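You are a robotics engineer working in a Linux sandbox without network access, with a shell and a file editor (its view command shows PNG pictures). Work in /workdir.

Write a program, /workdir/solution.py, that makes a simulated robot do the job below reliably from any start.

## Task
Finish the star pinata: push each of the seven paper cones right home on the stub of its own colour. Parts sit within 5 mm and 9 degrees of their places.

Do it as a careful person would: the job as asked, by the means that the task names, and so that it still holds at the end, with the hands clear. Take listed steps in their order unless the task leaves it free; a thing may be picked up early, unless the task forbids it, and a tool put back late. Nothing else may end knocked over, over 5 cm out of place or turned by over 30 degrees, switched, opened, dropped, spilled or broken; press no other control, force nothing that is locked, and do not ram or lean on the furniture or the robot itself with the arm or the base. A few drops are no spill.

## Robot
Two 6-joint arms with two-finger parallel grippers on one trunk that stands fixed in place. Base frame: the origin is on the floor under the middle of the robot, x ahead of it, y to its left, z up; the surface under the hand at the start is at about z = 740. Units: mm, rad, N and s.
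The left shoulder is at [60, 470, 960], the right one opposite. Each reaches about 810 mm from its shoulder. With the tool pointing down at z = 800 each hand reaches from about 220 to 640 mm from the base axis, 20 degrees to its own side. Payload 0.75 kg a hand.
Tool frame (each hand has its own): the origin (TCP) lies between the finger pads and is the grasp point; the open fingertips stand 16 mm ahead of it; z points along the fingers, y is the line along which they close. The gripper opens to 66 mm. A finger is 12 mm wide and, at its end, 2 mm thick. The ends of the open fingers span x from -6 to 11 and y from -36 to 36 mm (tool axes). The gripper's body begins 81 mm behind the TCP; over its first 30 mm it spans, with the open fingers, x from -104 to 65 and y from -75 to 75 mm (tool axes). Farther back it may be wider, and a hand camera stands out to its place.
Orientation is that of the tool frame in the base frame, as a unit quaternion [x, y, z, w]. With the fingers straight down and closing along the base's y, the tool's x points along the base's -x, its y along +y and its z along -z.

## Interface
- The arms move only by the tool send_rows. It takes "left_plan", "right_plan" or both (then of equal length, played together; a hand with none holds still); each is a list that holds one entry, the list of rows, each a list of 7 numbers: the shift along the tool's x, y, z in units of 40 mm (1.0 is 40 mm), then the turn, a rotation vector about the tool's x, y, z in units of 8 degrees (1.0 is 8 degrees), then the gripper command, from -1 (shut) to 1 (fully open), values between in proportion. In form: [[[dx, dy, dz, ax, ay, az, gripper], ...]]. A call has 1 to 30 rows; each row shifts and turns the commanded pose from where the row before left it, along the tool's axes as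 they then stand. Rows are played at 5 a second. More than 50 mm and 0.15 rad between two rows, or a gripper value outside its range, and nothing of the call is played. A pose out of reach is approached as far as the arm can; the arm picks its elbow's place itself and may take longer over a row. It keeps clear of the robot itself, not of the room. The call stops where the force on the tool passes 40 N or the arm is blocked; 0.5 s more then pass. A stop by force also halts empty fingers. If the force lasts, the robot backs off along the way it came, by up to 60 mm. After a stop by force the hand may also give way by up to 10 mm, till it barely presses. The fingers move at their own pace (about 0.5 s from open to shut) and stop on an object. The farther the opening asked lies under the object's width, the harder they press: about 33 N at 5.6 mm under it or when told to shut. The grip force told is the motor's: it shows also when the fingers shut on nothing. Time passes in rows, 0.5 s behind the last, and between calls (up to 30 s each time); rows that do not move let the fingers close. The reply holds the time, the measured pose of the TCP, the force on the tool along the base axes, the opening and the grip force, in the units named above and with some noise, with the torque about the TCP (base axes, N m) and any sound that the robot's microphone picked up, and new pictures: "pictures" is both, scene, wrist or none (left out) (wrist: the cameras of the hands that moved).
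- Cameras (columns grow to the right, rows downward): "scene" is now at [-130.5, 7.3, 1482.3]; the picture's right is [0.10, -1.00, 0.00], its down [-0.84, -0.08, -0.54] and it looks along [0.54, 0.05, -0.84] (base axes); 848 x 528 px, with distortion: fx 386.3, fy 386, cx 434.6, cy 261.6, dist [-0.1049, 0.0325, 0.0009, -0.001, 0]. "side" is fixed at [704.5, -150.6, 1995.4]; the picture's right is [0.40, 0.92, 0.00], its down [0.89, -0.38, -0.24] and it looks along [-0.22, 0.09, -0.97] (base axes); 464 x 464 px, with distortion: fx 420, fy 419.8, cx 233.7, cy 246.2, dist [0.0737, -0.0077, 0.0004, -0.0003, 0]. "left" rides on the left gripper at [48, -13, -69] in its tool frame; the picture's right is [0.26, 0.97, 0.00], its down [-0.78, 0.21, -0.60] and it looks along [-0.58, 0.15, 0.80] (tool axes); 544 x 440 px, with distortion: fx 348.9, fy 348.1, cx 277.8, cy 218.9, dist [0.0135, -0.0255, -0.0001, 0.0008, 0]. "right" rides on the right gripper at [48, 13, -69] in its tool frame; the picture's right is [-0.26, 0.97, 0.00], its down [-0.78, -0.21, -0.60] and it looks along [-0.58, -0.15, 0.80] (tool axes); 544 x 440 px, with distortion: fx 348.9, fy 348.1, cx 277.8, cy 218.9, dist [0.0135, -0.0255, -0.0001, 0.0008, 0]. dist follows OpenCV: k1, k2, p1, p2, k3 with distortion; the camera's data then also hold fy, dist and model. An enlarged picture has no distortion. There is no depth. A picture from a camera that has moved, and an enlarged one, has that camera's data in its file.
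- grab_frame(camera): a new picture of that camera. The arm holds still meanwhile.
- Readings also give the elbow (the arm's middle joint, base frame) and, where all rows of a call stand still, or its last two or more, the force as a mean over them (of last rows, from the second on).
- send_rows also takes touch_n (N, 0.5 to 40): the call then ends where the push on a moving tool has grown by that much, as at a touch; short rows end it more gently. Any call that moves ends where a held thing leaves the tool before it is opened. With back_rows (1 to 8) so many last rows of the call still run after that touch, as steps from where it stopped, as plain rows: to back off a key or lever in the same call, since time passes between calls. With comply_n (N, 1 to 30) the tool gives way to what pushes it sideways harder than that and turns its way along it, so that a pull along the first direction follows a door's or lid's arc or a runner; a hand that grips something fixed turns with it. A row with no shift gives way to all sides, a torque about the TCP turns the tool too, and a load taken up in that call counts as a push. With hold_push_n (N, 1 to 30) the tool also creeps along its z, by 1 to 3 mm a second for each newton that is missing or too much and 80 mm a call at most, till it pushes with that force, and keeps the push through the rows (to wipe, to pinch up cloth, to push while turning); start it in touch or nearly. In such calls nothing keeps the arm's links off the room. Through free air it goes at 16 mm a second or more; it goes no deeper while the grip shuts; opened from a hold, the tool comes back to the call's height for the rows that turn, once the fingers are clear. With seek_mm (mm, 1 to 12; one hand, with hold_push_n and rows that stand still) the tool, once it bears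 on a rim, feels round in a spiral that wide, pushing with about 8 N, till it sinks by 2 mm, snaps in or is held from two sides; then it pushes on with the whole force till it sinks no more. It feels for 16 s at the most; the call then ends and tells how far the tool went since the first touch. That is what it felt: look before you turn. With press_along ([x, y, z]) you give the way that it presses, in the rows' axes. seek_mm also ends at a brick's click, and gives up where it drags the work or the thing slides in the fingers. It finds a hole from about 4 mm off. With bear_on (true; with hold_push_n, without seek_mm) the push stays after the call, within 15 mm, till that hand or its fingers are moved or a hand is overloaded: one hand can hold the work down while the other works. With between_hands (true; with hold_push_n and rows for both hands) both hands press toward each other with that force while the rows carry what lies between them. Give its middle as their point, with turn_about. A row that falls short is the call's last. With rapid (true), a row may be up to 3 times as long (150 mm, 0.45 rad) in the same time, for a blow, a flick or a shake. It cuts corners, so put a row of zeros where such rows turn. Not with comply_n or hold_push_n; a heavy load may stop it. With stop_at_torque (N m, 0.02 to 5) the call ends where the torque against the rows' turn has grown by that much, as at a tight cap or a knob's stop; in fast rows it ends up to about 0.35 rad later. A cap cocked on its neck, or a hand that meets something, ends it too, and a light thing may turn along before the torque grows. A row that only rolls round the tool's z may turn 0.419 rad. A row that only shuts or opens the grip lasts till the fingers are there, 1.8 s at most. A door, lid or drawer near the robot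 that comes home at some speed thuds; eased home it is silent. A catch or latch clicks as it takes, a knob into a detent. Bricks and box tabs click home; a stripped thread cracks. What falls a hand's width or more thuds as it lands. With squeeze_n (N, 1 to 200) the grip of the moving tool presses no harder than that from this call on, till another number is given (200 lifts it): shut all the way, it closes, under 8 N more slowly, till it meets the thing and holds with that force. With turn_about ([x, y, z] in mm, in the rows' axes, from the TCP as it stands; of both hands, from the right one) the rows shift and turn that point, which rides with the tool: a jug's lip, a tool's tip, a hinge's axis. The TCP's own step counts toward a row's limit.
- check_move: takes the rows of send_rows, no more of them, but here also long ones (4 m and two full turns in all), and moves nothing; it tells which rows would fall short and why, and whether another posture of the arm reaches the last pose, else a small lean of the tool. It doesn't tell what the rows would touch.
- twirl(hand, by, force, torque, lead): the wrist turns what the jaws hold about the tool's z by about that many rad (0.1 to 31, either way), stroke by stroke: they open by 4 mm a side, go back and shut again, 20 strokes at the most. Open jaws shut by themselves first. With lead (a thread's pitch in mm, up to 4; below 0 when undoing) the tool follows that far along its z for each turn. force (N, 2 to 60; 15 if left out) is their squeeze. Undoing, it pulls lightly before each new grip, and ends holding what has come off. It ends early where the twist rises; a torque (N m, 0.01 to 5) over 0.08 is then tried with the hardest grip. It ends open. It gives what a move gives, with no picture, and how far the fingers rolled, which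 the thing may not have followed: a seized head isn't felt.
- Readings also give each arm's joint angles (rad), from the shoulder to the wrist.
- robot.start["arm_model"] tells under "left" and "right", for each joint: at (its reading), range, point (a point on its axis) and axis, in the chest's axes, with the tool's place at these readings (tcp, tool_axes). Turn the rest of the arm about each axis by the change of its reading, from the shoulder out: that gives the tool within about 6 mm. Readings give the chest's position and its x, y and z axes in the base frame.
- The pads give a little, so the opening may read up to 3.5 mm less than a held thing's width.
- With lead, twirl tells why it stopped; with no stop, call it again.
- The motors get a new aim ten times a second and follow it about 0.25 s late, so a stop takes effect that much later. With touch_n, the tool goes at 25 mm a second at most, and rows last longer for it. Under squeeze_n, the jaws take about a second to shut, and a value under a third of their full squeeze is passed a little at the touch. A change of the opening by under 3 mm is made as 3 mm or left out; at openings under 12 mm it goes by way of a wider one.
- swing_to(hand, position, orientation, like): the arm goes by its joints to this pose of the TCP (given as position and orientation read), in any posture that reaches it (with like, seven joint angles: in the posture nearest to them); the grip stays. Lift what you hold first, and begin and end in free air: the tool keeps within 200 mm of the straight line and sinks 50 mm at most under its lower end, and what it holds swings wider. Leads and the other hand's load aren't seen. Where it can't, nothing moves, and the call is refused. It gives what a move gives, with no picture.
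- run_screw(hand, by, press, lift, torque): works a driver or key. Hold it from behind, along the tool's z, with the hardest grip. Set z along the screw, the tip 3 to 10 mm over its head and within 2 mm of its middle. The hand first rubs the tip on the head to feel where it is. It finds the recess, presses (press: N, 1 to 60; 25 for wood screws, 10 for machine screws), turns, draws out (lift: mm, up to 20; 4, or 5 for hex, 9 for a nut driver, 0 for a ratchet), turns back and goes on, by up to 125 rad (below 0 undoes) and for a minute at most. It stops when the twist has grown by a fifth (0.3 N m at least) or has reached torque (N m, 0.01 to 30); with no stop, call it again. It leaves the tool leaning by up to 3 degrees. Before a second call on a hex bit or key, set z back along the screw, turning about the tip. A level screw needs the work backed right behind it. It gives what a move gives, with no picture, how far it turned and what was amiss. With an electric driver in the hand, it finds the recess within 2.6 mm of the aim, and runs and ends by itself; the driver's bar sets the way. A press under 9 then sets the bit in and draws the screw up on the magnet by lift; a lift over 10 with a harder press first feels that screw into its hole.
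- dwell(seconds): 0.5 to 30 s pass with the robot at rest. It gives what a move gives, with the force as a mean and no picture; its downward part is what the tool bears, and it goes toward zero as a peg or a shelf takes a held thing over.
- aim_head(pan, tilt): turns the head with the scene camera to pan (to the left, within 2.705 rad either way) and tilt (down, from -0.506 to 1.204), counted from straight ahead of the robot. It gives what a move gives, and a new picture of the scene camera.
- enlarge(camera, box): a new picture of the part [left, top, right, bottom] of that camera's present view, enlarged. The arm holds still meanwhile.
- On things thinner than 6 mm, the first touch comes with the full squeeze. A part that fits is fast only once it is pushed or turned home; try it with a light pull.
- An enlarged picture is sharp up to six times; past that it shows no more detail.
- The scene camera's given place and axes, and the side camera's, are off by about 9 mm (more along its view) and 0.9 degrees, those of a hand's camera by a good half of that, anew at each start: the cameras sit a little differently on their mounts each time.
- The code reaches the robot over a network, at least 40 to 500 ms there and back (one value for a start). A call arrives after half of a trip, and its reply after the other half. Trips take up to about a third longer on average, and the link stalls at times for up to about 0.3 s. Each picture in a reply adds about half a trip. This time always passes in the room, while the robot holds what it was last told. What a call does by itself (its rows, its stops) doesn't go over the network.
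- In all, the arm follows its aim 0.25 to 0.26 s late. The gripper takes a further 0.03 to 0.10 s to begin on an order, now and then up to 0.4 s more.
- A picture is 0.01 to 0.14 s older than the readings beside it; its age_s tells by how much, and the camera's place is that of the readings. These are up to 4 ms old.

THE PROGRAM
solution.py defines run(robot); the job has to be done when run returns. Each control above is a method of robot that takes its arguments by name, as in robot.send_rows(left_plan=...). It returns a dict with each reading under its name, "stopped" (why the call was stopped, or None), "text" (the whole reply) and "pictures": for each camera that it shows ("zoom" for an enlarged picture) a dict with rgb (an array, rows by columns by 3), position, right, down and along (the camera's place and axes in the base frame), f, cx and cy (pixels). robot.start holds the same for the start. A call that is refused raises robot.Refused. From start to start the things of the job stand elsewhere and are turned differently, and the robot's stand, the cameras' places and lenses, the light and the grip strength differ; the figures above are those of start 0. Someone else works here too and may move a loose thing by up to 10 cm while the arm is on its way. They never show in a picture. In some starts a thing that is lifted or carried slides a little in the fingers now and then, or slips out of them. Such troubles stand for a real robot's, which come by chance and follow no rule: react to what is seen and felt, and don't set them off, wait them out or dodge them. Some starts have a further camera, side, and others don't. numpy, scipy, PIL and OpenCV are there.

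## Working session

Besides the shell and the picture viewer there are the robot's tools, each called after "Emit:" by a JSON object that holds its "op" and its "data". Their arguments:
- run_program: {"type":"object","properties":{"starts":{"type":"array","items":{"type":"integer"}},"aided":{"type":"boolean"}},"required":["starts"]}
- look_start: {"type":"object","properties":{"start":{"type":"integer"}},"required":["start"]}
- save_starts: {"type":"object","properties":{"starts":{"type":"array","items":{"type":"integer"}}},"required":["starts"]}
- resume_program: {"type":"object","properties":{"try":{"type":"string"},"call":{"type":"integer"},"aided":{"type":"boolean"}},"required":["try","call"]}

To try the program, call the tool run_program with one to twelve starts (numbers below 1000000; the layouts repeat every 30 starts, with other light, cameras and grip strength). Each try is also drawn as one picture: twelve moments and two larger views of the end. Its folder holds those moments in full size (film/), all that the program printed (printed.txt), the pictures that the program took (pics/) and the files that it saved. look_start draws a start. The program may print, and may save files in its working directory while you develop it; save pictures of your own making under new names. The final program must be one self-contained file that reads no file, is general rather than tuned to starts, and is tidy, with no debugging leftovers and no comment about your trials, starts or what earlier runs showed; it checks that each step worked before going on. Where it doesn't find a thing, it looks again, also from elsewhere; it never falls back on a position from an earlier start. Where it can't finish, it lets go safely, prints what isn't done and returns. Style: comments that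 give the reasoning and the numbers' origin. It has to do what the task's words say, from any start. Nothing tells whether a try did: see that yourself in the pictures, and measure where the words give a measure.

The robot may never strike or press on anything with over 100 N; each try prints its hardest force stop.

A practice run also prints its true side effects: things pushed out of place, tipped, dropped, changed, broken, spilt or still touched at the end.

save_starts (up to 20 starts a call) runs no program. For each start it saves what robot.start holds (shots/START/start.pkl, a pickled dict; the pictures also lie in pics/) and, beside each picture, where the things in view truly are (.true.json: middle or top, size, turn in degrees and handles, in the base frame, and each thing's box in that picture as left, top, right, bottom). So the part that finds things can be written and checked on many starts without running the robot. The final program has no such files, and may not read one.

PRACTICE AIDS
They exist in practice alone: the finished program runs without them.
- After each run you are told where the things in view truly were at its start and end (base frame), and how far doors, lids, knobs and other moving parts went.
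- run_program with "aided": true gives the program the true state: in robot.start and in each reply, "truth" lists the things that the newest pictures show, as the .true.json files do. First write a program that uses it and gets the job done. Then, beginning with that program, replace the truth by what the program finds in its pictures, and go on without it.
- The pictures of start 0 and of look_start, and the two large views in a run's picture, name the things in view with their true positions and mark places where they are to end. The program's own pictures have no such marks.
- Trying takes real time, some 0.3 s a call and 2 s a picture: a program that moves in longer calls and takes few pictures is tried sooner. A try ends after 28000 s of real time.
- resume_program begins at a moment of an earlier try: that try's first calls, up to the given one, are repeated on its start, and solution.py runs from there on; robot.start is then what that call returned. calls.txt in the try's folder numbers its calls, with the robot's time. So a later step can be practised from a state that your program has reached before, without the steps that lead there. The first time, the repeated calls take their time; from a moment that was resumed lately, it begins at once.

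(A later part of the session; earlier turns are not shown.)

```bash
cd /workdir; cat src/p1_base.py src/p2_see.py
```

```text
"""Finish the star pinata: push seven paper cones home on the stubs of their colours.

The job goes in steps, and before each one the head camera surveys the table with the arms out
of its way. A step is one of these: a hand takes a cone by its collar and slides it on its stub;
it pushes a cone again that is not home; or, where no stub that is still bare can be reached, it
takes the ball by its top stub and moves and turns it. So the top cone comes last.

The joint readings are off by a centimetre and some degrees, so every grasp and every push is
aimed by the hand's own camera, with outline models of the ball and the cones.

Units are mm, N and rad. A pose is a 4 x 4 matrix; most helpers also take stacks of poses.
"""
from collections import namedtuple
from copy import copy
from functools import cache
from itertools import cycle, product

import cv2
import numpy as np
from scipy.ndimage import map_coordinates
from scipy.optimize import least_squares
from scipy.spatial import ConvexHull
from scipy.spatial.distance import cdist
from scipy.spatial.transform import Rotation

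DEG = np.pi / 180
UP = np.array([0.0, 0.0, 1.0])

# ------------------------------------------------------------------------------------------------
# The things. Their sizes were measured on enlarged pictures. Places along a stub count from the
# ball's middle, places along a cone from its mouth.
# ------------------------------------------------------------------------------------------------
TABLE = 740.0
BALL_Z = TABLE + 118.5
BALL_RADIUS = 63.0
RING = ["orange", "blue", "purple", "pink", "yellow", "green"]   # anticlockwise, seen from above
TOP = "red"
ORDER = ["yellow", "green", "orange", "pink", "purple", "blue", TOP]   # as on the leaflet
STUB_RISE = 22 * DEG
STUB_TIP = 100.6
SEAT = 68.6                  # the rosette's face, where the mouth of a cone that is home rests
LYING_DIP = 8 * DEG          # a lying cone rests on its collar and its tip

# The ball's white fringe under average light. Each camera is balanced to show it so.
WHITE = np.array([1.075, 1.0, 0.885])
# For each paper: the hues (degrees) over which its likeness rises and falls again, and the
# saturations over which it rises. Red, orange and yellow have long slopes, since in the shade they
# come close to the table's brown (hue 18 to 30, saturation 0.4 to 0.75).
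PAPERS = {"red": (-12, -4, 7, 15, 0.4, 0.7), "orange": (10, 17, 29, 37, 0.55, 0.85),
          "yellow": (25, 36, 56, 70, 0.45, 0.75), "green": (70, 90, 140, 155, 0.25, 0.45),
          "blue": (203, 212, 238, 250, 0.25, 0.5), "purple": (248, 260, 310, 324, 0.25, 0.45),
          "pink": (310, 322, 350, 360, 0.3, 0.55), "gold": (23, 36, 52, 62, 0.35, 0.55),
          "gold on yellow": (10, 20, 30, 60, 0.3, 0.5)}

# Outlines of the round parts. "sides": (place, radius, place, radius, samples, roughness) of a
# wall. "rims": (place, radius, slope of the face before, of the face after, roughness).
# "marks": (place, radius, way out of the band) of the gold band's borders.
STUB_OUTLINE = {
    "sides": [(72.0, 16.4, 95.5, 16.4, 12, 0.1), (95.5, 16.4, STUB_TIP, 13.5, 2, 0.2)],
    "rims": [(STUB_TIP, 13.5, 30, 90, 0.2), (95.5, 16.4, 0, 30, 0.2)]}
ROSETTE_OUTLINE = {"rims": [(SEAT, 26.6, 0, 90, 1.0), (62.2, 26.6, -90, 0, 1.2)]}
CONE_OUTLINE = {
    "sides": [(32.0, 20.0, 98.0, 4.47, 24, 0.1), (2.0, 23.1, 18.0, 23.0, 7, 0.4)],
    "marks": [(20.0, 22.4, -1), (28.0, 21.55, 1)]}
# A cone on the ball sits loosely, so it tells the ball's pose only roughly.
POINT_OUTLINE = {"sides": [(32.0, 20.0, 98.0, 4.47, 5, 1.2), (2.0, 23.1, 18.0, 23.0, 2, 1.2)]}
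MOUTH_OUTLINE = {"rims": [(0.0, 22.6, -90, 0, 0.3)]}
# Solids, as (place, radius) of their corners.
STUB_PROFILE = [(SEAT, 16.4), (95.5, 16.4), (STUB_TIP, 13.5)]
ROSETTE_PROFILE = [(62.2, 27.5), (SEAT, 27.5)]
CONE_PROFILE = [(0.0, 23.0), (20.0, 23.0), (28.0, 21.5), (104.0, 3.0)]
TASSEL_PROFILE = [(104.0, 3.0), (119.0, 10.0)]
BALL_PROFILE = [(-64.0, 17.0), (-47.0, 47.0), (-17.0, 64.0),
                (17.0, 64.0), (47.0, 47.0), (64.0, 17.0)]


class Trouble(Exception):
    """A step did not work out; the hands are made safe and the job is looked at anew."""


class Unplannable(Trouble):
    """No move was found for a step, so none was begun."""


# ------------------------------------------------------------------------------------------------
# Poses
# ------------------------------------------------------------------------------------------------
def unit(v):
    v = np.asarray(v, float)
    return v / np.linalg.norm(v, axis=-1, keepdims=True)


def wrap(angle):
    return (angle + np.pi) % (2 * np.pi) - np.pi


def pose(rotation=np.eye(3), place=(0.0, 0.0, 0.0)):
    rotation, place = np.asarray(rotation, float), np.asarray(place, float)
    out = np.zeros(np.broadcast_shapes(rotation.shape[:-2], place.shape[:-1]) + (4, 4))
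    out[..., :3, :3], out[..., :3, 3], out[..., 3, 3] = rotation, place, 1
    return out


def about(axis, angle):
    """The rotation(s) about the x, y or z axis (0, 1, 2)."""
    angle = np.asarray(angle, float)
    out = np.zeros(angle.shape + (3, 3))
    i, j = (axis + 1) % 3, (axis + 2) % 3
    out[..., axis, axis] = 1
    out[..., i, i] = out[..., j, j] = np.cos(angle)
    out[..., j, i], out[..., i, j] = np.sin(angle), -np.sin(angle)
    return out


def turn(vector):
    return Rotation.from_rotvec(vector).as_matrix()


def turn_vector(rotation):
    return Rotation.from_matrix(rotation).as_rotvec()


def inv(t):
    return np.linalg.inv(t)


def along(length):
    """A shift along a frame's own z."""
    return pose(place=np.multiply.outer(length, UP))


def shifted(t, shift):
    return pose(t[..., :3, :3], t[..., :3, 3] + shift)


def carry(t, points):
    return points @ np.swapaxes(t[..., :3, :3], -1, -2) + t[..., None, :3, 3]


def twist(start, end):
    """Shift and turn, along the outer axes, that lead from one pose to another."""
    spin = turn_vector(end[..., :3, :3] @ np.swapaxes(start[..., :3, :3], -1, -2))
    return np.concatenate([end[..., :3, 3] - start[..., :3, 3], spin], -1)


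def twisted(t, step):
    return pose(turn(step[..., 3:]) @ t[..., :3, :3], t[..., :3, 3] + step[..., :3])


def distance(a, b):
    return float(np.linalg.norm(a[:3, 3] - b[:3, 3]))


def angle_between(a, b):
    return float(np.arccos(np.clip(a @ b, -1, 1)))


def with_y_toward(t, y):
    """The same axis of a round thing, with its frame spun so that y points the given way."""
    z = t[:3, 2]
    x = unit(np.cross(y, z))
    return pose(np.stack([x, np.cross(z, x), z], 1), t[:3, 3])


def ball_pose(x, y, yaw):
    x, y = np.broadcast_arrays(x, y)
    return pose(about(2, yaw), np.stack([x, y, np.full(x.shape, BALL_Z)], -1))


def yaw_of(t):
    return float(np.arctan2(t[1, 0], t[0, 0]))


@cache
def stub_frame(colour):
    """A stub in the ball's frame: z runs out along it, and a side stub's x points downward."""
    if colour == TOP:
        return pose()
    return pose(about(2, RING.index(colour) * 60 * DEG) @ about(1, 90 * DEG - STUB_RISE))


# ------------------------------------------------------------------------------------------------
# Seeing
# ------------------------------------------------------------------------------------------------
def likeness(rgb, colour):
    """How much each pixel looks like a paper, from 0 to 1."""
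    hsv = cv2.cvtColor(np.ascontiguousarray(rgb, np.float32) / 255, cv2.COLOR_RGB2HSV)
    hue, saturation, value = np.moveaxis(hsv, -1, 0)
    # The cameras flatten bright tones, red first. So a lit orange has the hue of a shaded yellow.
    hue = np.where(hue < 70, hue / np.interp(value, [0.2, 0.6, 1], [0.78, 0.95, 1.27]), hue)
    return (np.interp(hue, PAPERS[colour][:4], [0, 1, 1, 0], period=360)
            * np.interp(saturation, PAPERS[colour][4:], [0, 1])
            * np.interp(value, [0.06, 0.12], [0, 1]))


def given_camera(picture):
    axes = np.stack([picture["right"], picture["down"], picture["along"]], 1)
    return pose(Rotation.from_matrix(axes).as_matrix(), picture["position"])


def on_round(place, radius, angles):
    place, radius, angles = np.broadcast_arrays(place, radius, angles)
    return np.stack([radius * np.cos(angles), radius * np.sin(angles), place], -1)


class View:
    """A picture together with the pose that its camera is believed to have."""

    def __init__(self, picture, camera, gains=1.0):
        self.rgb = (picture["rgb"] * gains).astype(np.float32)
        self.size = np.array(self.rgb.shape[1::-1])
        self.camera = camera
        self.eye = camera[:3, 3]
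        self.focal = np.array([picture["f"], picture.get("fy", picture["f"])], float)
        self.middle = np.array([picture["cx"], picture["cy"]], float)
        self.dist = np.asarray(picture.get("dist", np.zeros(5)), float)
        self._papers = {}

    def within(self, frame):
        """The same view, with all places counted in another frame."""
        view = copy(self)
        view.camera = inv(frame) @ self.camera
        view.eye = view.camera[:3, 3]
        return view

    def paper(self, colour):
        if colour not in self._papers:
            self._papers[colour] = likeness(self.rgb, colour)
        return self._papers[colour]

    def depth(self, points):
        return (points - self.eye) @ self.camera[:3, 2]

    def scale(self, points):
        """Pixels per mm at these points."""
        return self.focal[0] / np.maximum(self.depth(points), 10)

    def project(self, points):
        local = (points - self.eye) @ self.camera[:3, :3]
        # The lens formula folds back far outside the picture, hence the clip.
        flat = np.clip(local[..., :2] / np.maximum(local[..., 2:], 10), -1.6, 1.6)
        x, y = flat[..., 0], flat[..., 1]
        k1, k2, p1, p2 = self.dist[:4]
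        r2 = x * x + y * y
        gain = 1 + k1 * r2 + k2 * r2 * r2
        bent = np.stack([x * gain + 2 * p1 * x * y + p2 * (r2 + 2 * x * x),
                         y * gain + 2 * p2 * x * y + p1 * (r2 + 2 * y * y)], -1)
        return bent * self.focal + self.middle

    def on_level(self, pixels, height):
        """Where the rays through these pixels meet a level plane."""
        flat = (np.asarray(pixels, float).reshape(-1, 1, 2) - self.middle) / self.focal
        flat = cv2.undistortPoints(flat, np.eye(3), self.dist)[:, 0]
        rays = np.c_[flat, np.ones(len(flat))] @ self.camera[:3, :3].T
        return self.eye + rays * ((height - self.eye[2]) / np.minimum(rays[:, 2], -0.02))[:, None]

    def inside(self, pixels, border=0):
        return ((pixels >= border) & (pixels <= self.size - 1 - border)).all(-1)

    def lookup(self, image, pixels):
        """An image's values at these pixels, 0 outside of it."""
        at = np.clip(np.round(pixels).astype(int), 0, self.size - 1)
        return image[at[..., 1], at[..., 0]] * self.inside(pixels)

    def cover(self, solids, margin=0.0):
        """The pixels covered by some convex solids, each grown by a margin (mm)."""
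        mask = np.zeros(self.rgb.shape[:2], np.uint8)
        for points in solids:
            if self.depth(points).max() > 10:
                hull = cv2.convexHull(np.round(self.project(points)).astype(np.int32))
                cv2.fillConvexPoly(mask, hull, 1)
                if margin:
                    width = int(2 * margin * self.scale(points).min()) + 1
                    cv2.polylines(mask, [hull], True, 1, width)
        return mask


def round_solid(frame, profile):
    return carry(frame, np.vstack([on_round(s, r, np.arange(20) * np.pi / 10) for s, r in profile]))


def cone_solids(*cones):
    return [round_solid(cone, profile)
            for cone in cones for profile in (CONE_PROFILE, TASSEL_PROFILE)]


def ball_solids(ball):
    return [round_solid(ball, BALL_PROFILE)] + [
        round_solid(ball @ stub_frame(colour), profile)
        for colour in ORDER for profile in (STUB_PROFILE, ROSETTE_PROFILE)]


def beads_along(profile):
    """A round part as a string of beads: rows of x, y, z and radius."""
    places = np.arange(profile[0][0] + 8, profile[-1][0], 7)
    return np.c_[np.outer(places, UP), np.interp(places, *np.transpose(profile)) + 1]


def placed(frame, beads):
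    points = carry(frame, beads[:, :3])
    return np.concatenate([points, np.broadcast_to(beads[:, 3:], points.shape[:-1] + (1,))], -1)


def star_screen(seated, spare=None):
    """The ball, its stubs and its cones as beads that may stand in front of something."""
    return np.vstack([[0, 0, 0, BALL_RADIUS]] + [
        placed(stub_frame(c) @ seated[c], beads_along(CONE_PROFILE + TASSEL_PROFILE[1:]))
        if c in seated else placed(stub_frame(c), beads_along(STUB_PROFILE[:2]))
        for c in ORDER if c != spare])


def ball_shape(seated, with_cones):
    """A shape is a list of round parts, each as its frame, colour, outline and screen."""
    shape, whole = [], star_screen(seated)
    for colour in ORDER:
        frame, screen = stub_frame(colour), star_screen(seated, colour)
        shape.append((frame, colour, ROSETTE_OUTLINE, whole))
        if colour not in seated:
            shape.append((frame, colour, STUB_OUTLINE, screen))
        elif with_cones:
            shape.append((frame @ seated[colour], colour, POINT_OUTLINE, screen))
    return shape


def cone_shape(colour, on_stub=False, screen=np.zeros((0, 4))):
    """A cone's mouth does not show against a stub of the same paper."""
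    outlines = [CONE_OUTLINE] if on_stub else [CONE_OUTLINE, MOUTH_OUTLINE]
    return [(pose(), colour, outline, screen) for outline in outlines]


def in_sight(eye, points, screen):
    """Which points an eye sees past the beads of a screen."""
    to_beads = screen[:, :3] - points[:, None]
    ahead = (to_beads * unit(eye - points)[:, None]).sum(2)
    return ((ahead < 0) | ((to_beads ** 2).sum(2) - ahead ** 2 > screen[:, 3] ** 2)).all(1)


def white_balance(view, ball, hidden):
    """Gains for red, green and blue that take the light's and the camera's cast out of a view."""
    # The white fringe runs round the ball 26 to 38 degrees from its top.
    slopes = np.array([[29], [32], [35]]) * DEG
    ways = on_round(np.cos(slopes), np.sin(slopes), np.arange(0, 360, 5) * DEG).reshape(-1, 3)
    own, points = view.within(ball), BALL_RADIUS * ways
    pixels = own.project(points)
    seen = (((ways * unit(own.eye - points)).sum(1) > 0.3) & (own.lookup(1 - hidden, pixels) > 0)
            & in_sight(own.eye, points, star_screen({})[1:]))
    if seen.sum() < 15:
        return 1.0
    columns, rows = np.round(pixels[seen]).astype(int).T
    whites = view.rgb[rows, columns] + 1
    return np.clip(WHITE / np.median(whites / whites[:, 1:2], 0), 0.75, 1.3)


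def outline_points(outline, colour, eye):
    """The outline of a round part as seen from an eye, all in the part's frame.

    Yields points, their tangents, the ways out of the paper, the paper and its roughness.
    """
    for s0, r0, s1, r1, count, rough in outline.get("sides", ()):
        # A wall's edge lies where the line of sight grazes it.
< truncated lines 361-379 >
....1


def find_edges(view, pixels, normals, colour, reach):
    """How far along each normal a paper ends (px), and whether such an end was found."""
    steps = np.arange(-reach - 12, reach + 7.0)
    lines = pixels[:, None] + normals[:, None] * steps[:, None]
    sideways = normals[:, None, ::-1] * [-1.5, 1.5]
    strips = sum(cv2.remap(view.rgb, (lines + k * sideways).astype(np.float32), None,
                           cv2.INTER_LINEAR, borderMode=cv2.BORDER_REPLICATE)
                 for k in (-1, 0, 1)) / 3
    # The hue tells which edge is meant: paper for five pixels, then none for five.
    total = np.pad(np.cumsum(likeness(strips, colour), 1), ((0, 0), (1, 0)))
    i = np.arange(12, 2 * reach + 13)
    deep, inner, outer = ((total[:, i + k + 5] - total[:, i + k]) / 5 for k in (-11, -5, 1))
    score = np.minimum(inner - outer, 0.4) + 0.2 * (inner - outer)
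    # Shade and sheen wash out the hue near an edge, so a sharp step not far from paper counts too.
    tone = np.sqrt(strips)
    step = np.linalg.norm(tone[:, i + 1] + tone[:, i + 2] - tone[:, i - 1] - tone[:, i - 2], axis=2)
    near_paper = np.interp(np.maximum(deep, inner), [0, 0.5], [0.1, 0.7])
    score += np.tanh(step / 4) * near_paper * (1 - 0.7 * outer)
    best = np.argmax(score - 0.12 * np.abs(steps[i]) / reach, 1)
    rows = np.arange(len(best))
    found = score[rows, best] > 0.16
    # The edge itself lies where the colours of both sides mix half and half, whatever the blur.
    offset = steps[i[best]]
    for _ in range(2):
        at = np.clip(np.round(offset - steps[0]).astype(int), 10, len(steps) - 5)
        window = strips[rows[:, None], at[:, None] + np.arange(-4, 5)]
        outer = window[:, -2:].mean(1, keepdims=True)
        contrast = window[:, :2].mean(1, keepdims=True) - outer
        power = (contrast ** 2).sum(2) + 1e-6
        mix = np.clip(((window[:, 2:7] - outer) * contrast).sum(2) / power, -0.1, 1.1)
        offset = steps[at] - 2.5 + mix.sum(1)
    found &= (power[:, 0] > 8 ** 2) & view.inside(pixels + normals * offset[:, None], 4)
    return offset, found


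def visible_outline(view, shape, body, hidden):
    """The outline of a body where the mask `hidden` leaves it free, paper by paper.

    Yields the paper, the points, their normals in the picture and their roughness (px).
    """
    own, groups = view.within(body), {}
    for frame, colour, outline, screen in shape:
        eye = view.within(body @ frame).eye
        for points, tangents, outward, paper, rough in outline_points(outline, colour, eye):
            points = carry(frame, points)
            group = np.c_[points, tangents @ frame[:3, :3].T, outward @ frame[:3, :3].T]
            groups.setdefault((paper, rough), []).append(group[in_sight(own.eye, points, screen)])
    for (paper, rough), group in groups.items():
        group = np.vstack(group)
        pixels = own.project(group[:, :3])
        keep = own.inside(pixels, 5) & (own.depth(group[:, :3]) > 20)
        if hidden is not None:
            keep &= own.lookup(hidden, pixels) == 0
        if keep.any():
            (points, tangents, outward), pixels = np.split(group[keep], 3, 1), pixels[keep]
            ahead = own.project(points + 0.01 * tangents) - pixels
            normals = unit(ahead[:, ::-1] * [-1, 1] + 1e-12)
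            normals[((own.project(points + 0.01 * outward) - pixels) * normals).sum(1) < 0] *= -1
            yield paper, carry(body, points), normals, rough * own.scale(points)


def match_outline(view, shape, body, reach, hidden):
    """Pairs a body's outline with the picture's edges.

    Gives the points, their normals in the picture, the offsets to the edges, which of these were
    found, and how far off each may fairly be (px).
    """
    out = [np.zeros((0, 8))]
    for paper, points, normals, rough in visible_outline(view, shape, body, hidden):
        offset, found = find_edges(view, view.project(points), normals, paper,
                                   max(reach, int(2 * rough.mean())))
        out.append(np.c_[points, normals, offset, found, np.hypot(0.6, rough)])
    out = np.vstack(out)
    return out[:, :3], out[:, 3:5], out[:, 5], out[:, 6] > 0, out[:, 7]


def fit_outline(view, shape, guess, doubt, search, hidden=None, start=None, sheen=False):
    """Moves a body until its outline lies on the picture's edges.

    `doubt` is how far the guess may be off (x, y, z in mm, three turns in degrees), `search` how
    far to look for edges at first (mm). From near by, a `sheen` can pass for an edge; it always
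    lies inside the true one. Gives the pose and the share of the outline that fits.
    """
    body = guess if start is None else start
    doubt = np.asarray(doubt, float) * [1, 1, 1, DEG, DEG, DEG]
    reach = float(np.clip(search * view.scale(body[:3, 3]), 4, 60))
    reaches = [int(reach)] + [int(r) for r in reach * 0.65 ** np.arange(8) if r > 4] + [4, 3]
    share = 0.0
    for reach in reaches:
        points, normals, offset, found, noise = match_outline(view, shape, body, reach, hidden)
        if found.sum() < 10:
            return body, 0.0
        count = len(found)
        points, normals, offset, noise = points[found], normals[found], offset[found], noise[found]
        moves = np.concatenate([np.broadcast_to(np.eye(3)[:, None], (3,) + points.shape),
                                np.cross(np.eye(3)[:, None], points - body[:3, 3]) / 100])
        slopes = ((view.project(points + 0.01 * moves) - view.project(points)) * normals).sum(2).T
        slopes *= [100, 100, 100, 1e4, 1e4, 1e4]
        step, slack = np.zeros(6), np.hypot(noise, (reach - 3) / 4)
        for _ in range(6):
            # Cauchy weights; neighbouring samples err alike, so each counts as a quarter.
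            miss = offset - slopes @ step
            weights = 0.25 / (slack ** 2 + miss ** 2 * np.where(sheen & (miss < 0), 3, 0.5))
            step = np.linalg.solve((slopes.T * weights) @ slopes + np.diag(doubt ** -2),
                                   (slopes.T * weights) @ offset + twist(body, guess) / doubt ** 2)
        body = twisted(body, step)
        share = (np.abs(offset - slopes @ step) < 2.5 * noise).sum() / max(count, 30)
    return body, float(share)


def best_fit(fits):
    return max(fits, key=lambda fit: fit[1])


def search_ball(view):
    """The place and turn on the table at which the seven colours fit the picture best."""
    x, y = np.mgrid[200:850:8.0, -650:650:8.0].reshape(2, -1)
    yaws = np.arange(0, 360, 7.5) * DEG
    # The pictures are blurred by 6 mm, about what the grid may miss a stub's middle by.
    span = np.linalg.norm(view.eye - view.on_level([view.middle], BALL_Z)[0]).clip(200, 900)
    score = 0
    for colour in ORDER:
        image = cv2.GaussianBlur(view.paper(colour), (0, 0), 6 * view.focal[0] / span)
        stubs = about(2, yaws) @ stub_frame(colour)[:3, 2] * 84
        points = np.c_[x, y, np.full(len(x), BALL_Z)][:, None] + stubs
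        score = score + view.lookup(image, view.project(points))
    place, yaw = np.unravel_index(np.argmax(score), score.shape)
    return ball_pose(x[place], y[place], yaws[yaw])


def upright(cone):
    return cone[2, 2] > 0.7


def resting_cone(place, heading=None):
    """A cone on the table with its mouth at this place: upright, or lying with this heading."""
    if heading is None:
        return pose(place=[*place[:2], TABLE])
    return pose(about(2, heading) @ about(1, 90 * DEG + LYING_DIP), [*place[:2], TABLE + 22.5])


def search_cone(view, colour, hidden):
    """Resting cones that explain patches of their colour, as (overlap, pose), the best first."""
    free = 1 - hidden
    scale = view.scale(view.on_level(view.size * [[0.5, 0.25], [0.5, 0.75]], TABLE)).max()

    def bridged(mask, width):
        side = int(width * scale / 2) * 2 + 3
        return cv2.morphologyEx(mask, cv2.MORPH_CLOSE, np.ones((side, side)))

    # Patches belong together across the gold band, and across a point of the star that is in front.
    mask = bridged(free * (view.paper(colour) > 0.65), 10)
    labels = cv2.connectedComponents(mask | bridged(mask, 50) & hidden)[1] * mask
    areas = np.bincount(labels.ravel()) + 1e-6
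    middles = np.transpose([np.bincount(labels.ravel(), place.ravel()) / areas
                            for place in np.indices(labels.shape)[::-1]])
    places = view.on_level(middles, TABLE + 30)
    # A cone's silhouette covers 1600 to 3200 square mm; a part of it may be hidden.
    size = areas / view.scale(places) ** 2
    likely = (size > 250) & (size < 7000) & (np.abs(places[:, :2] - [550, 0]) < [400, 800]).all(1)
    found = []
    for label in [k for k in np.argsort(np.abs(np.log(size / 2500))) if k and likely[k]][:4]:
        patch = (labels == label).astype(np.uint8)
        options = []
        for heading in [None, *np.arange(0, 360, 15) * DEG]:
            cone = resting_cone([0, 0], heading)
            middle = (cone @ along(36))[:3, 3]           # of the silhouette, roughly
            aim = view.on_level([middles[label]], middle[2])[0]
            for _ in range(3):
                cone = shifted(cone, aim - middle)
                model = view.cover(cone_solids(cone)) & free
                x, y, width, height = cv2.boundingRect(model)
                rows, columns = np.nonzero(model[y:y + height, x:x + width])
                if not len(rows):
                    break
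                middle = view.on_level([[x + columns.mean(), y + rows.mean()]], middle[2])[0]
            both = cv2.countNonZero(patch & model)
            options.append((both / (areas[label] + len(rows) - both), cone))
        found += [options[0], max(options[1:], key=lambda option: option[0])]
    return sorted((option for option in found if option[0] > 0.3), key=lambda option: -option[0])


def find_cone(view, colour, hidden, last=None):
    """The cone of this colour on the table, or None.

    An upright cone has much the same silhouette as one that lies pointing away; the outline with
    the gold band tells them apart. `last` is the pose in which it was last seen.
    """
    guesses = [guess for _, guess in search_cone(view, colour, hidden)[:4]]
    fits = [fit_outline(view, cone_shape(colour), guess, [15, 15, 6, 1.5, 1.5, 12], 10, hidden)
            for guess in guesses + ([] if last is None else [last])]
    cone, share = max(fits, key=lambda fit: fit[1] + 0.08 * upright(fit[0]), default=(None, 0))
    if share < 0.45:
        return None
    rest = resting_cone(cone[:3, 3], None if upright(cone) else np.arctan2(cone[1, 2], cone[0, 2]))
    # The line of sight is surer than the distance along it.
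    return shifted(rest, view.on_level([view.project(cone[:3, 3])], rest[2, 3])[0] - rest[:3, 3])


def find_seated(view, ball, colour, hidden, expected):
    """Whether a cone may be on its stub, and its pose in the stub's frame if that can be told."""
    view = view.within(ball @ stub_frame(colour))
    beyond = np.outer(np.arange(STUB_TIP + 12, SEAT + 98, 4), UP)
    # A cone hangs down a little on a side stub, and by more if it is only part way on.
    pixels = view.project(beyond + np.outer([0, 6, 14], [1, 0, 0])[:, None])
    may_be = view.lookup(np.maximum(view.paper(colour), hidden), pixels).mean(1).max() > 0.3
    # Seen end on, a bare stub looks much like a cone.
    if not (may_be or expected) or angle_between(unit(view.eye - SEAT * UP), UP) < 22 * DEG:
        return may_be, None
    shape = cone_shape(colour, True, np.array([[0, 0, -SEAT, BALL_RADIUS]]))
    cone, share = best_fit(fit_outline(view, shape, along(SEAT), [1, 1, 12, 4, 4, 1], 7, hidden,
                                       along(SEAT + gap)) for gap in (0, 12, 24))
    return may_be, with_y_toward(cone, [0, 1, 0]) if share > (0.55 if may_be else 0.7) else None


def search_leaflet(view, hidden):
    """The leaflet as a box (pose, half sizes), or None; it is 420 wide, 265 high and leans back."""
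    hsv = cv2.cvtColor(view.rgb / 255, cv2.COLOR_RGB2HSV)
    white = ((hsv[..., 1] < 0.25) & (hsv[..., 2] > 0.42)).astype(np.uint8)
    white = cv2.morphologyEx(white * (1 - hidden), cv2.MORPH_CLOSE, np.ones((5, 5)))
    contours, _ = cv2.findContours(white, cv2.RETR_EXTERNAL, cv2.CHAIN_APPROX_SIMPLE)
    for contour in sorted(contours, key=cv2.contourArea, reverse=True)[:4]:
        corners = view.on_level(cv2.approxPolyDP(cv2.convexHull(contour), 3, True), TABLE)
        edges = [(a, b) for a, b in zip(corners, np.roll(corners, 1, 0))
                 if 250 < abs(a[1] - b[1]) < 520 and abs(a[0] - b[0]) < 200]
        if not edges:
            continue
        a, b = min(edges, key=lambda edge: edge[0][0] + edge[1][0])
        middle = (a + b) / 2
        if 400 < middle[0] < 1100 and abs(middle[1]) < 750:
            back = np.arctan((a[0] - b[0]) / (b[1] - a[1]))
            front = pose(about(2, back) @ about(1, 20 * DEG), middle)
            half = np.array([90, max(210, 420 - np.linalg.norm(a - b) / 2), 145])
            return front @ pose(place=[half[0], 0, half[2]]), half
    return None


OPEN = 66.0
# The outline of an open finger in the tool's frame (the other one is its mirror image).
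FINGER = np.array([[16.4, 46.8, -20.0], [8.8, 32.2, 16.0], [-1.6, 32.5, 14.5], [-8.5, 33.0, -20.0]])


def finger_solids(hand, gap):
    roots = FINGER[[0, 3]] + 0.8 * (FINGER[[0, 3]] - FINGER[[1, 2]])
    finger = np.vstack([FINGER, roots]) + [0, (gap - OPEN) / 2, 0]
    return [carry(hand, finger * [1, side, 1]) for side in (-1, 1)]


def search_camera_shift(pictures, mount):
    """How far a hand camera sits from its given place, told by where its dark fingers show."""
    points, tangents = [], []
    for side in (-1, 1):
        corners = FINGER * [1, side, 1]
        for a, b, count in zip(corners, corners[1:], (10, 4, 10)):
            points += [a + (b - a) * (k + 1) / (count + 1) for k in range(count)]
            tangents += [side * (a - b)] * count
    points, tangents = np.array(points), np.array(tangents)
    view = View(pictures[0], mount)
    brightness = np.mean([np.log(p["rgb"].max(2) + 10.0) for p in pictures], 0)
    shift = np.zeros(3)
    # The mount is off by about 3 mm across the view and 6 mm along it: search 4 times as far.
    for span, count, blur in ((13.0, 19, 3.0), (1.5, 11, 1.0)):
        steps = np.linspace(-span, span, count)
        grid = np.stack(np.meshgrid(steps, steps, 2 * steps), -1).reshape(-1, 3)
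        shifts = shift + grid @ mount[:3, :3].T
        pixels = view.project(points - shifts[:, None])
        normals = unit(view.project(points + 0.001 * tangents - shifts[:, None]) - pixels)
        normals = normals[..., ::-1] * [1, -1] * (blur + 0.7)
        image = cv2.GaussianBlur(brightness, (0, 0), blur)
        outer, inner = (map_coordinates(image, samples.T[::-1], order=1, mode="nearest")
                        for samples in (pixels + normals, pixels - normals))
        shift = shifts[np.argmax(np.tanh((outer - inner) / 0.6).mean(0))]
    return shift
```

```bash
cd /workdir; cat src/p3_arm.py
```

```text
# ------------------------------------------------------------------------------------------------
# The arms. Lengths and joint ranges are those of the robot's arm model; at zero readings an arm
# points straight up, and its joints turn about z, y, y, z, y, z.
# ------------------------------------------------------------------------------------------------
UPPER_ARM = np.array([59.6, 0.0, 300.0])
FOREARM = 300.0
HAND = 199.7
CRANK = np.arctan2(UPPER_ARM[0], UPPER_ARM[2])
LOWEST = np.array([-3.054, -1.815, 0.035, -3.054, -1.833, -3.054])
HIGHEST = np.array([3.054, 1.222, 3.107, 3.054, 2.199, 3.054])
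# The least by which each joint's reading trails its aim.
FRICTION = np.array([0.12, 0.55, 0.33, 0.15, 0.2, 0.2]) * DEG

# How far the joints' zeros, and an arm's base as the scene camera sees it, may fairly be off.
ERROR_SCALE = np.r_[np.full(6, 2 * DEG), np.full(3, 8.0), np.full(3, 0.7 * DEG)]
SIGHTING_NOISE = np.array([2, 2, 2, 0.7 * DEG, 0.7 * DEG, DEG])


def links(joints):
    """The elbow, the wrist and the tool's pose, counted from the shoulder."""
    q = np.moveaxis(joints, -1, 0)
    upper = about(2, q[0]) @ about(1, q[1])
    fore = upper @ about(1, q[2])
    tool = fore @ about(2, q[3]) @ about(1, q[4]) @ about(2, q[5])
    elbow = upper @ UPPER_ARM
    wrist = elbow + fore[..., 2] * FOREARM
    return elbow, wrist, pose(tool, wrist + tool[..., 2] * HAND)


def postures(tool):
    """Both sets of joints that reach a pose; out of reach, the elbow comes out straight."""
    x, y, z = np.moveaxis(tool[..., :3, 3] - HAND * tool[..., :3, 2], -1, 0)
    upper = np.linalg.norm(UPPER_ARM)
    bend = np.arccos(np.clip((x * x + y * y + z * z - upper ** 2 - FOREARM ** 2)
                             / (2 * upper * FOREARM), -1, 1))
    waist = np.arctan2(y, x)
    shoulder = (np.arctan2(np.hypot(x, y), z) - CRANK
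                - np.arctan2(FOREARM * np.sin(bend), upper + FOREARM * np.cos(bend)))
    elbow = bend + CRANK
    r = np.swapaxes(about(2, waist) @ about(1, shoulder + elbow), -1, -2) @ tool[..., :3, :3]
    roll, spin = np.arctan2(r[..., 1, 2], r[..., 0, 2]), np.arctan2(r[..., 2, 1], -r[..., 2, 0])
    pitch = np.arccos(np.clip(r[..., 2, 2], -1, 1))
    wrists = [(roll, pitch, spin), (wrap(roll + np.pi), -pitch, wrap(spin + np.pi))]
    return np.stack([np.stack([waist, shoulder, elbow, *wrist], -1) for wrist in wrists])


def nearest(options, joints):
    return options[np.argmin(np.abs(options - joints).sum(-1))]


def between(start, end, count):
    """Even steps from one pose to another, without the first and with the last."""
    return twisted(start, np.outer(np.arange(1, count + 1) / count, twist(start, end)))


def past_straight_wrist(corners):
    """The same way, with corners added where the wrist bends over to its other side.

    Rows are poses, and those of a straight wrist do not tell how the forearm is rolled. So the
    forearm is unrolled first, and within 0.3 rad of straight only the wrist moves.
    """
    way = [corners[0]]
    for start, end in zip(corners, corners[1:]):
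        if start[4] * end[4] < 0:
            middle = start + (end - start) * start[4] / (start[4] - end[4])
            spin = np.clip(middle[3] + middle[5], -2.9, 2.9)
            way += [np.r_[middle[:3], 0, 0.3 * np.sign(bent[4]), spin] for bent in (start, end)]
        way.append(end)
    return way


def eased_steps(start, end):
    """Joints for each row from one set to another, slower at the ends so that nothing is jolted."""
    if np.allclose(start, end):
        return []
    shares = np.linspace(0, 1, 200)
    tools = links(start + shares[:, None] * (end - start))[2]
    steps = twist(tools[:-1], tools[1:])
    # A row may move by 50 mm and 0.15 rad; 32 and 0.12 leave room for the bias.
    turns = np.maximum(np.linalg.norm(steps[:, 3:], axis=1), np.abs(end - start).max() / len(steps))
    rows = np.maximum(np.linalg.norm(steps[:, :3], axis=1) / 32, turns / 0.12)
    done = np.cumsum(rows) - rows
    rows /= np.clip((np.minimum(done, rows.sum() - done) + 0.7) / 2.5, 0, 1)
    done = np.r_[0, np.cumsum(rows)]
    marks = np.linspace(0, done[-1], int(done[-1]) + 2)[1:]
    return list(start + np.interp(marks, done, shares)[:, None] * (end - start))


class Link:
    """The line to the robot; it keeps the latest reply."""

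    def __init__(self, robot):
        self.robot = robot
        self.reply = robot.start

    def call(self, control, **arguments):
        try:
            reply = getattr(self.robot, control)(**arguments)
        except self.robot.Refused as refusal:
            raise Trouble(f"{control} was refused: {refusal}") from None
        self.reply = {**self.reply, **reply}
        return reply

    def picture(self, camera):
        return self.call("grab_frame", camera=camera)["pictures"][camera]


class Arm:
    """One arm. "Joints" are readings; a "hand" is the pose that the tool is believed to have."""

    def __init__(self, link, name):
        self.link, self.name = link, name
        self.side = 1 if name == "left" else -1
        # The left arm counts its three rolling joints the other way round.
        self.signs = np.where([1, 0, 0, 1, 0, 1], -self.side, 1)
        start = link.robot.start
        place = np.add(start["chest position"], start["arm_model"][name]["point"][1])
        self.shoulder = pose(place=place)
        self.mount = inv(self.reading) @ given_camera(start["pictures"][name])
        self.gains = 1.0                 # the camera's white balance
        self.errors = np.zeros(12)
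        self.sightings, self.borne_out = [], 0
        parked = pose(about(1, np.pi), [360, 560 * self.side, 1100])
        self.rest = nearest(self.postures(parked), [0, 0, 1.5, 0, 1.5, 0])
        self.dice = np.random.default_rng(0)
        self.whim = 0                    # after a mishap, how much chance has a say in the next way
        self.opening = OPEN
        self.planes = []                 # the y of held cones' axes and mouths, as they were seen
        self.held = None                 # a held cone's pose in the tool's frame
        self.way_out = None              # where to go first, in a straight line, from among things
        self.resume()

    def resume(self):
        """Goes on from where the arm stands, as after a stop."""
        self.aim, self.aligned = self.reading, False
        self.goal = self.joints
        self.bias = np.zeros(6)
        self.slack = np.zeros(6)

    def read(self, what):
        return self.link.reply[f"{self.name}_{what}"]

    @property
    def reading(self):
        return pose(Rotation.from_quat(self.read("orientation")).as_matrix(), self.read("position"))

    @property
    def joints(self):
        told = np.delete(self.read("joint angles"), 2) * self.signs
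        if abs(told[4]) < 0.1:
            return told
        return nearest(postures(inv(self.shoulder) @ self.reading), told)

    def frames(self, joints, errors=None):
        """The elbow, the wrist and the hand in the room."""
        errors = self.errors if errors is None else errors
        base = twisted(self.shoulder, errors[6:])
        elbow, wrist, tool = links(joints + errors[:6])
        elbow, wrist = (point @ base[:3, :3].T + base[:3, 3] for point in (elbow, wrist))
        return elbow, wrist, base @ tool

    @property
    def hand(self):
        return self.frames(self.joints)[2]

    def postures(self, hands):
        return postures(inv(twisted(self.shoulder, self.errors[6:])) @ hands) - self.errors[:6]

    def look(self):
        self.play([self.goal], pictures="wrist")
        return View(self.link.reply["pictures"][self.name], self.hand @ self.mount, self.gains)

    def learn(self, seen, known):
        """Notes where the ball shows and where it is known to be; gives where it shows by now."""
        offset = inv(self.hand) @ seen
        self.sightings.append((self.joints, offset, known))
        self.refit()
        return self.hand @ offset

    def review(self, stayed):
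        """Keeps the latest sightings only if a survey has found the ball still in its place."""
        if not stayed and self.borne_out < len(self.sightings):
            del self.sightings[self.borne_out:]
            self.refit()
        self.borne_out = len(self.sightings)

    def refit(self):
        """Fits the arm's errors so that the ball shows to its camera where it is known to be."""
        if not self.sightings:
            self.errors = np.zeros(12)
            return
        joints, offsets, places = (np.array(column) for column in zip(*self.sightings))

        def misses(scaled):
            hands = self.frames(joints, scaled * ERROR_SCALE)[2]
            miss = twist(places, hands @ offsets) / SIGHTING_NOISE
            # A sighting that fits badly as a whole loses its weight.
            miss /= (1 + (miss ** 2).sum(1, keepdims=True) / 25) ** 0.25
            return np.r_[miss.ravel(), scaled]
        self.errors = least_squares(misses, self.errors / ERROR_SCALE).x * ERROR_SCALE

    def take_up(self, step):
        """A joint that turns back stays put till its aim has crossed the friction: lead by that."""
        self.slack = np.clip(self.slack + 3 * step, -FRICTION, FRICTION)
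        return self.slack

    def play(self, path, **options):
        """Plays a row for each set of joints."""
        aims = [self.aim]
        for joints, step in zip(path, np.diff([self.goal, *path], axis=0)):
            aim = self.shoulder @ links(joints + self.take_up(step) + self.bias)[2]
            # A new bias can make a step longer than a row may be.
            size = np.linalg.norm(twist(aims[-1], aim).reshape(2, 3), axis=1) / [48, 0.145]
            aims += list(between(aims[-1], aim, int(size.max()) + 1))
        steps = inv(aims[:-1]) @ aims[1:]
        rows = np.c_[steps[:, :3, 3] / 40, turn_vector(steps[:, :3, :3]) / (8 * DEG),
                     np.full(len(steps), 2 * self.opening / OPEN - 1)]
        for first in range(0, len(rows), 30):
            plan = {f"{self.name}_plan": [rows[first:first + 30].tolist()]}
            self.move("send_rows", **plan, **options)
        self.aim, self.goal = aims[-1], path[-1]

    def move(self, control, **arguments):
        reply = self.link.call(control, **arguments)
        if reply["stopped"] or "out of reach" in reply["text"]:
            self.resume()
            raise Trouble(f"the {self.name} arm fell short: {reply['stopped'] or 'out of reach'}")

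    def align(self):
        """Rows are steps from the robot's aim, which it does not tell; naming a pose sets it."""
        aim = self.shoulder @ links(self.goal + self.bias)[2]
        self.move("swing_to", hand=self.name, position=aim[:3, 3].tolist(),
                  orientation=Rotation.from_matrix(aim[:3, :3]).as_quat().tolist(),
                  like=np.insert(self.goal * self.signs, 2, 0).tolist())
        self.aim, self.aligned = aim, True

    def follow(self, corners):
        """Goes through these sets of joints."""
        path = [step for start, end in zip([self.goal, *corners], corners)
                for step in eased_steps(start, end)]
        self.play(path or [self.goal])
        if np.abs(self.joints - self.goal).max() > 0.3:
            self.resume()
            raise Trouble(f"the {self.name} arm has not come to the posture that was planned")

    def line(self, hands, stride=10.0):
        """Goes through these poses on straight lines, at `stride` mm a row at most."""
        path, joints = [], self.goal
        for start, end in zip([self.frames(joints)[2]] + list(hands), hands):
            step = twist(start, end)
            count = int(max(np.linalg.norm(step[:3]), 160 * np.linalg.norm(step[3:])) / stride) + 1
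            for hand in between(start, end, count):
                joints = nearest(self.postures(hand), joints)
                path.append(joints)
        self.play(path)

    def correct(self, wanted):
        """The soft joints stop short of where they are wanted; aiming farther makes that up."""
        miss = wanted - self.joints
        self.take_up(miss)
        self.bias = np.clip(self.bias + 0.7 * miss, -5 * DEG, 5 * DEG)

    def settle(self, hand, within, stride=10.0):
        """Goes straight to a pose and corrects until it is within so many mm."""
        self.line([hand], stride)
        place, spent = self.hand, 0.0
        for _ in range(6):
            miss = distance(self.hand, hand)
            if miss < within:
                break
            # Friction holds a joint for a few mm of its aim. What holds for 25 is in the way.
            if distance(self.hand, place) > 0.3 * miss:
                place, spent = self.hand, 0.0
            if spent > 25:
                self.resume()
                raise Trouble(f"something is in the {self.name} arm's way")
            spent += 0.7 * miss
            self.correct(self.goal)
            self.line([hand])

    def worm(self, hand, frame, radius):
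        """Goes to a pose near by, circling round the frame's z on the way."""
        count = np.arange(1, 13)
        size = radius * np.minimum(np.minimum(count, 12 - count) / 2, 1)
        circle = on_round(0, size, count * 45 * DEG) @ frame[:3, :3].T
        hands = np.concatenate([between(self.frames(self.goal)[2], hand, 6), [hand] * 6])
        self.line(shifted(hands, circle))

    def steady(self, hand, frame):
        """Settles on a pose near by with circling, so that no joint leans on its friction."""
        for _ in range(5):
            self.worm(hand, frame, 1.5)
            if distance(self.hand, hand) < 0.9:
                break
            self.correct(self.goal)

    def grip(self, opening, **options):
        """Sets the fingers and waits for them; gives the gap that they reach."""
        self.opening = opening
        self.play([self.goal] * 4, **options)
        return self.read("finger_gap")
```

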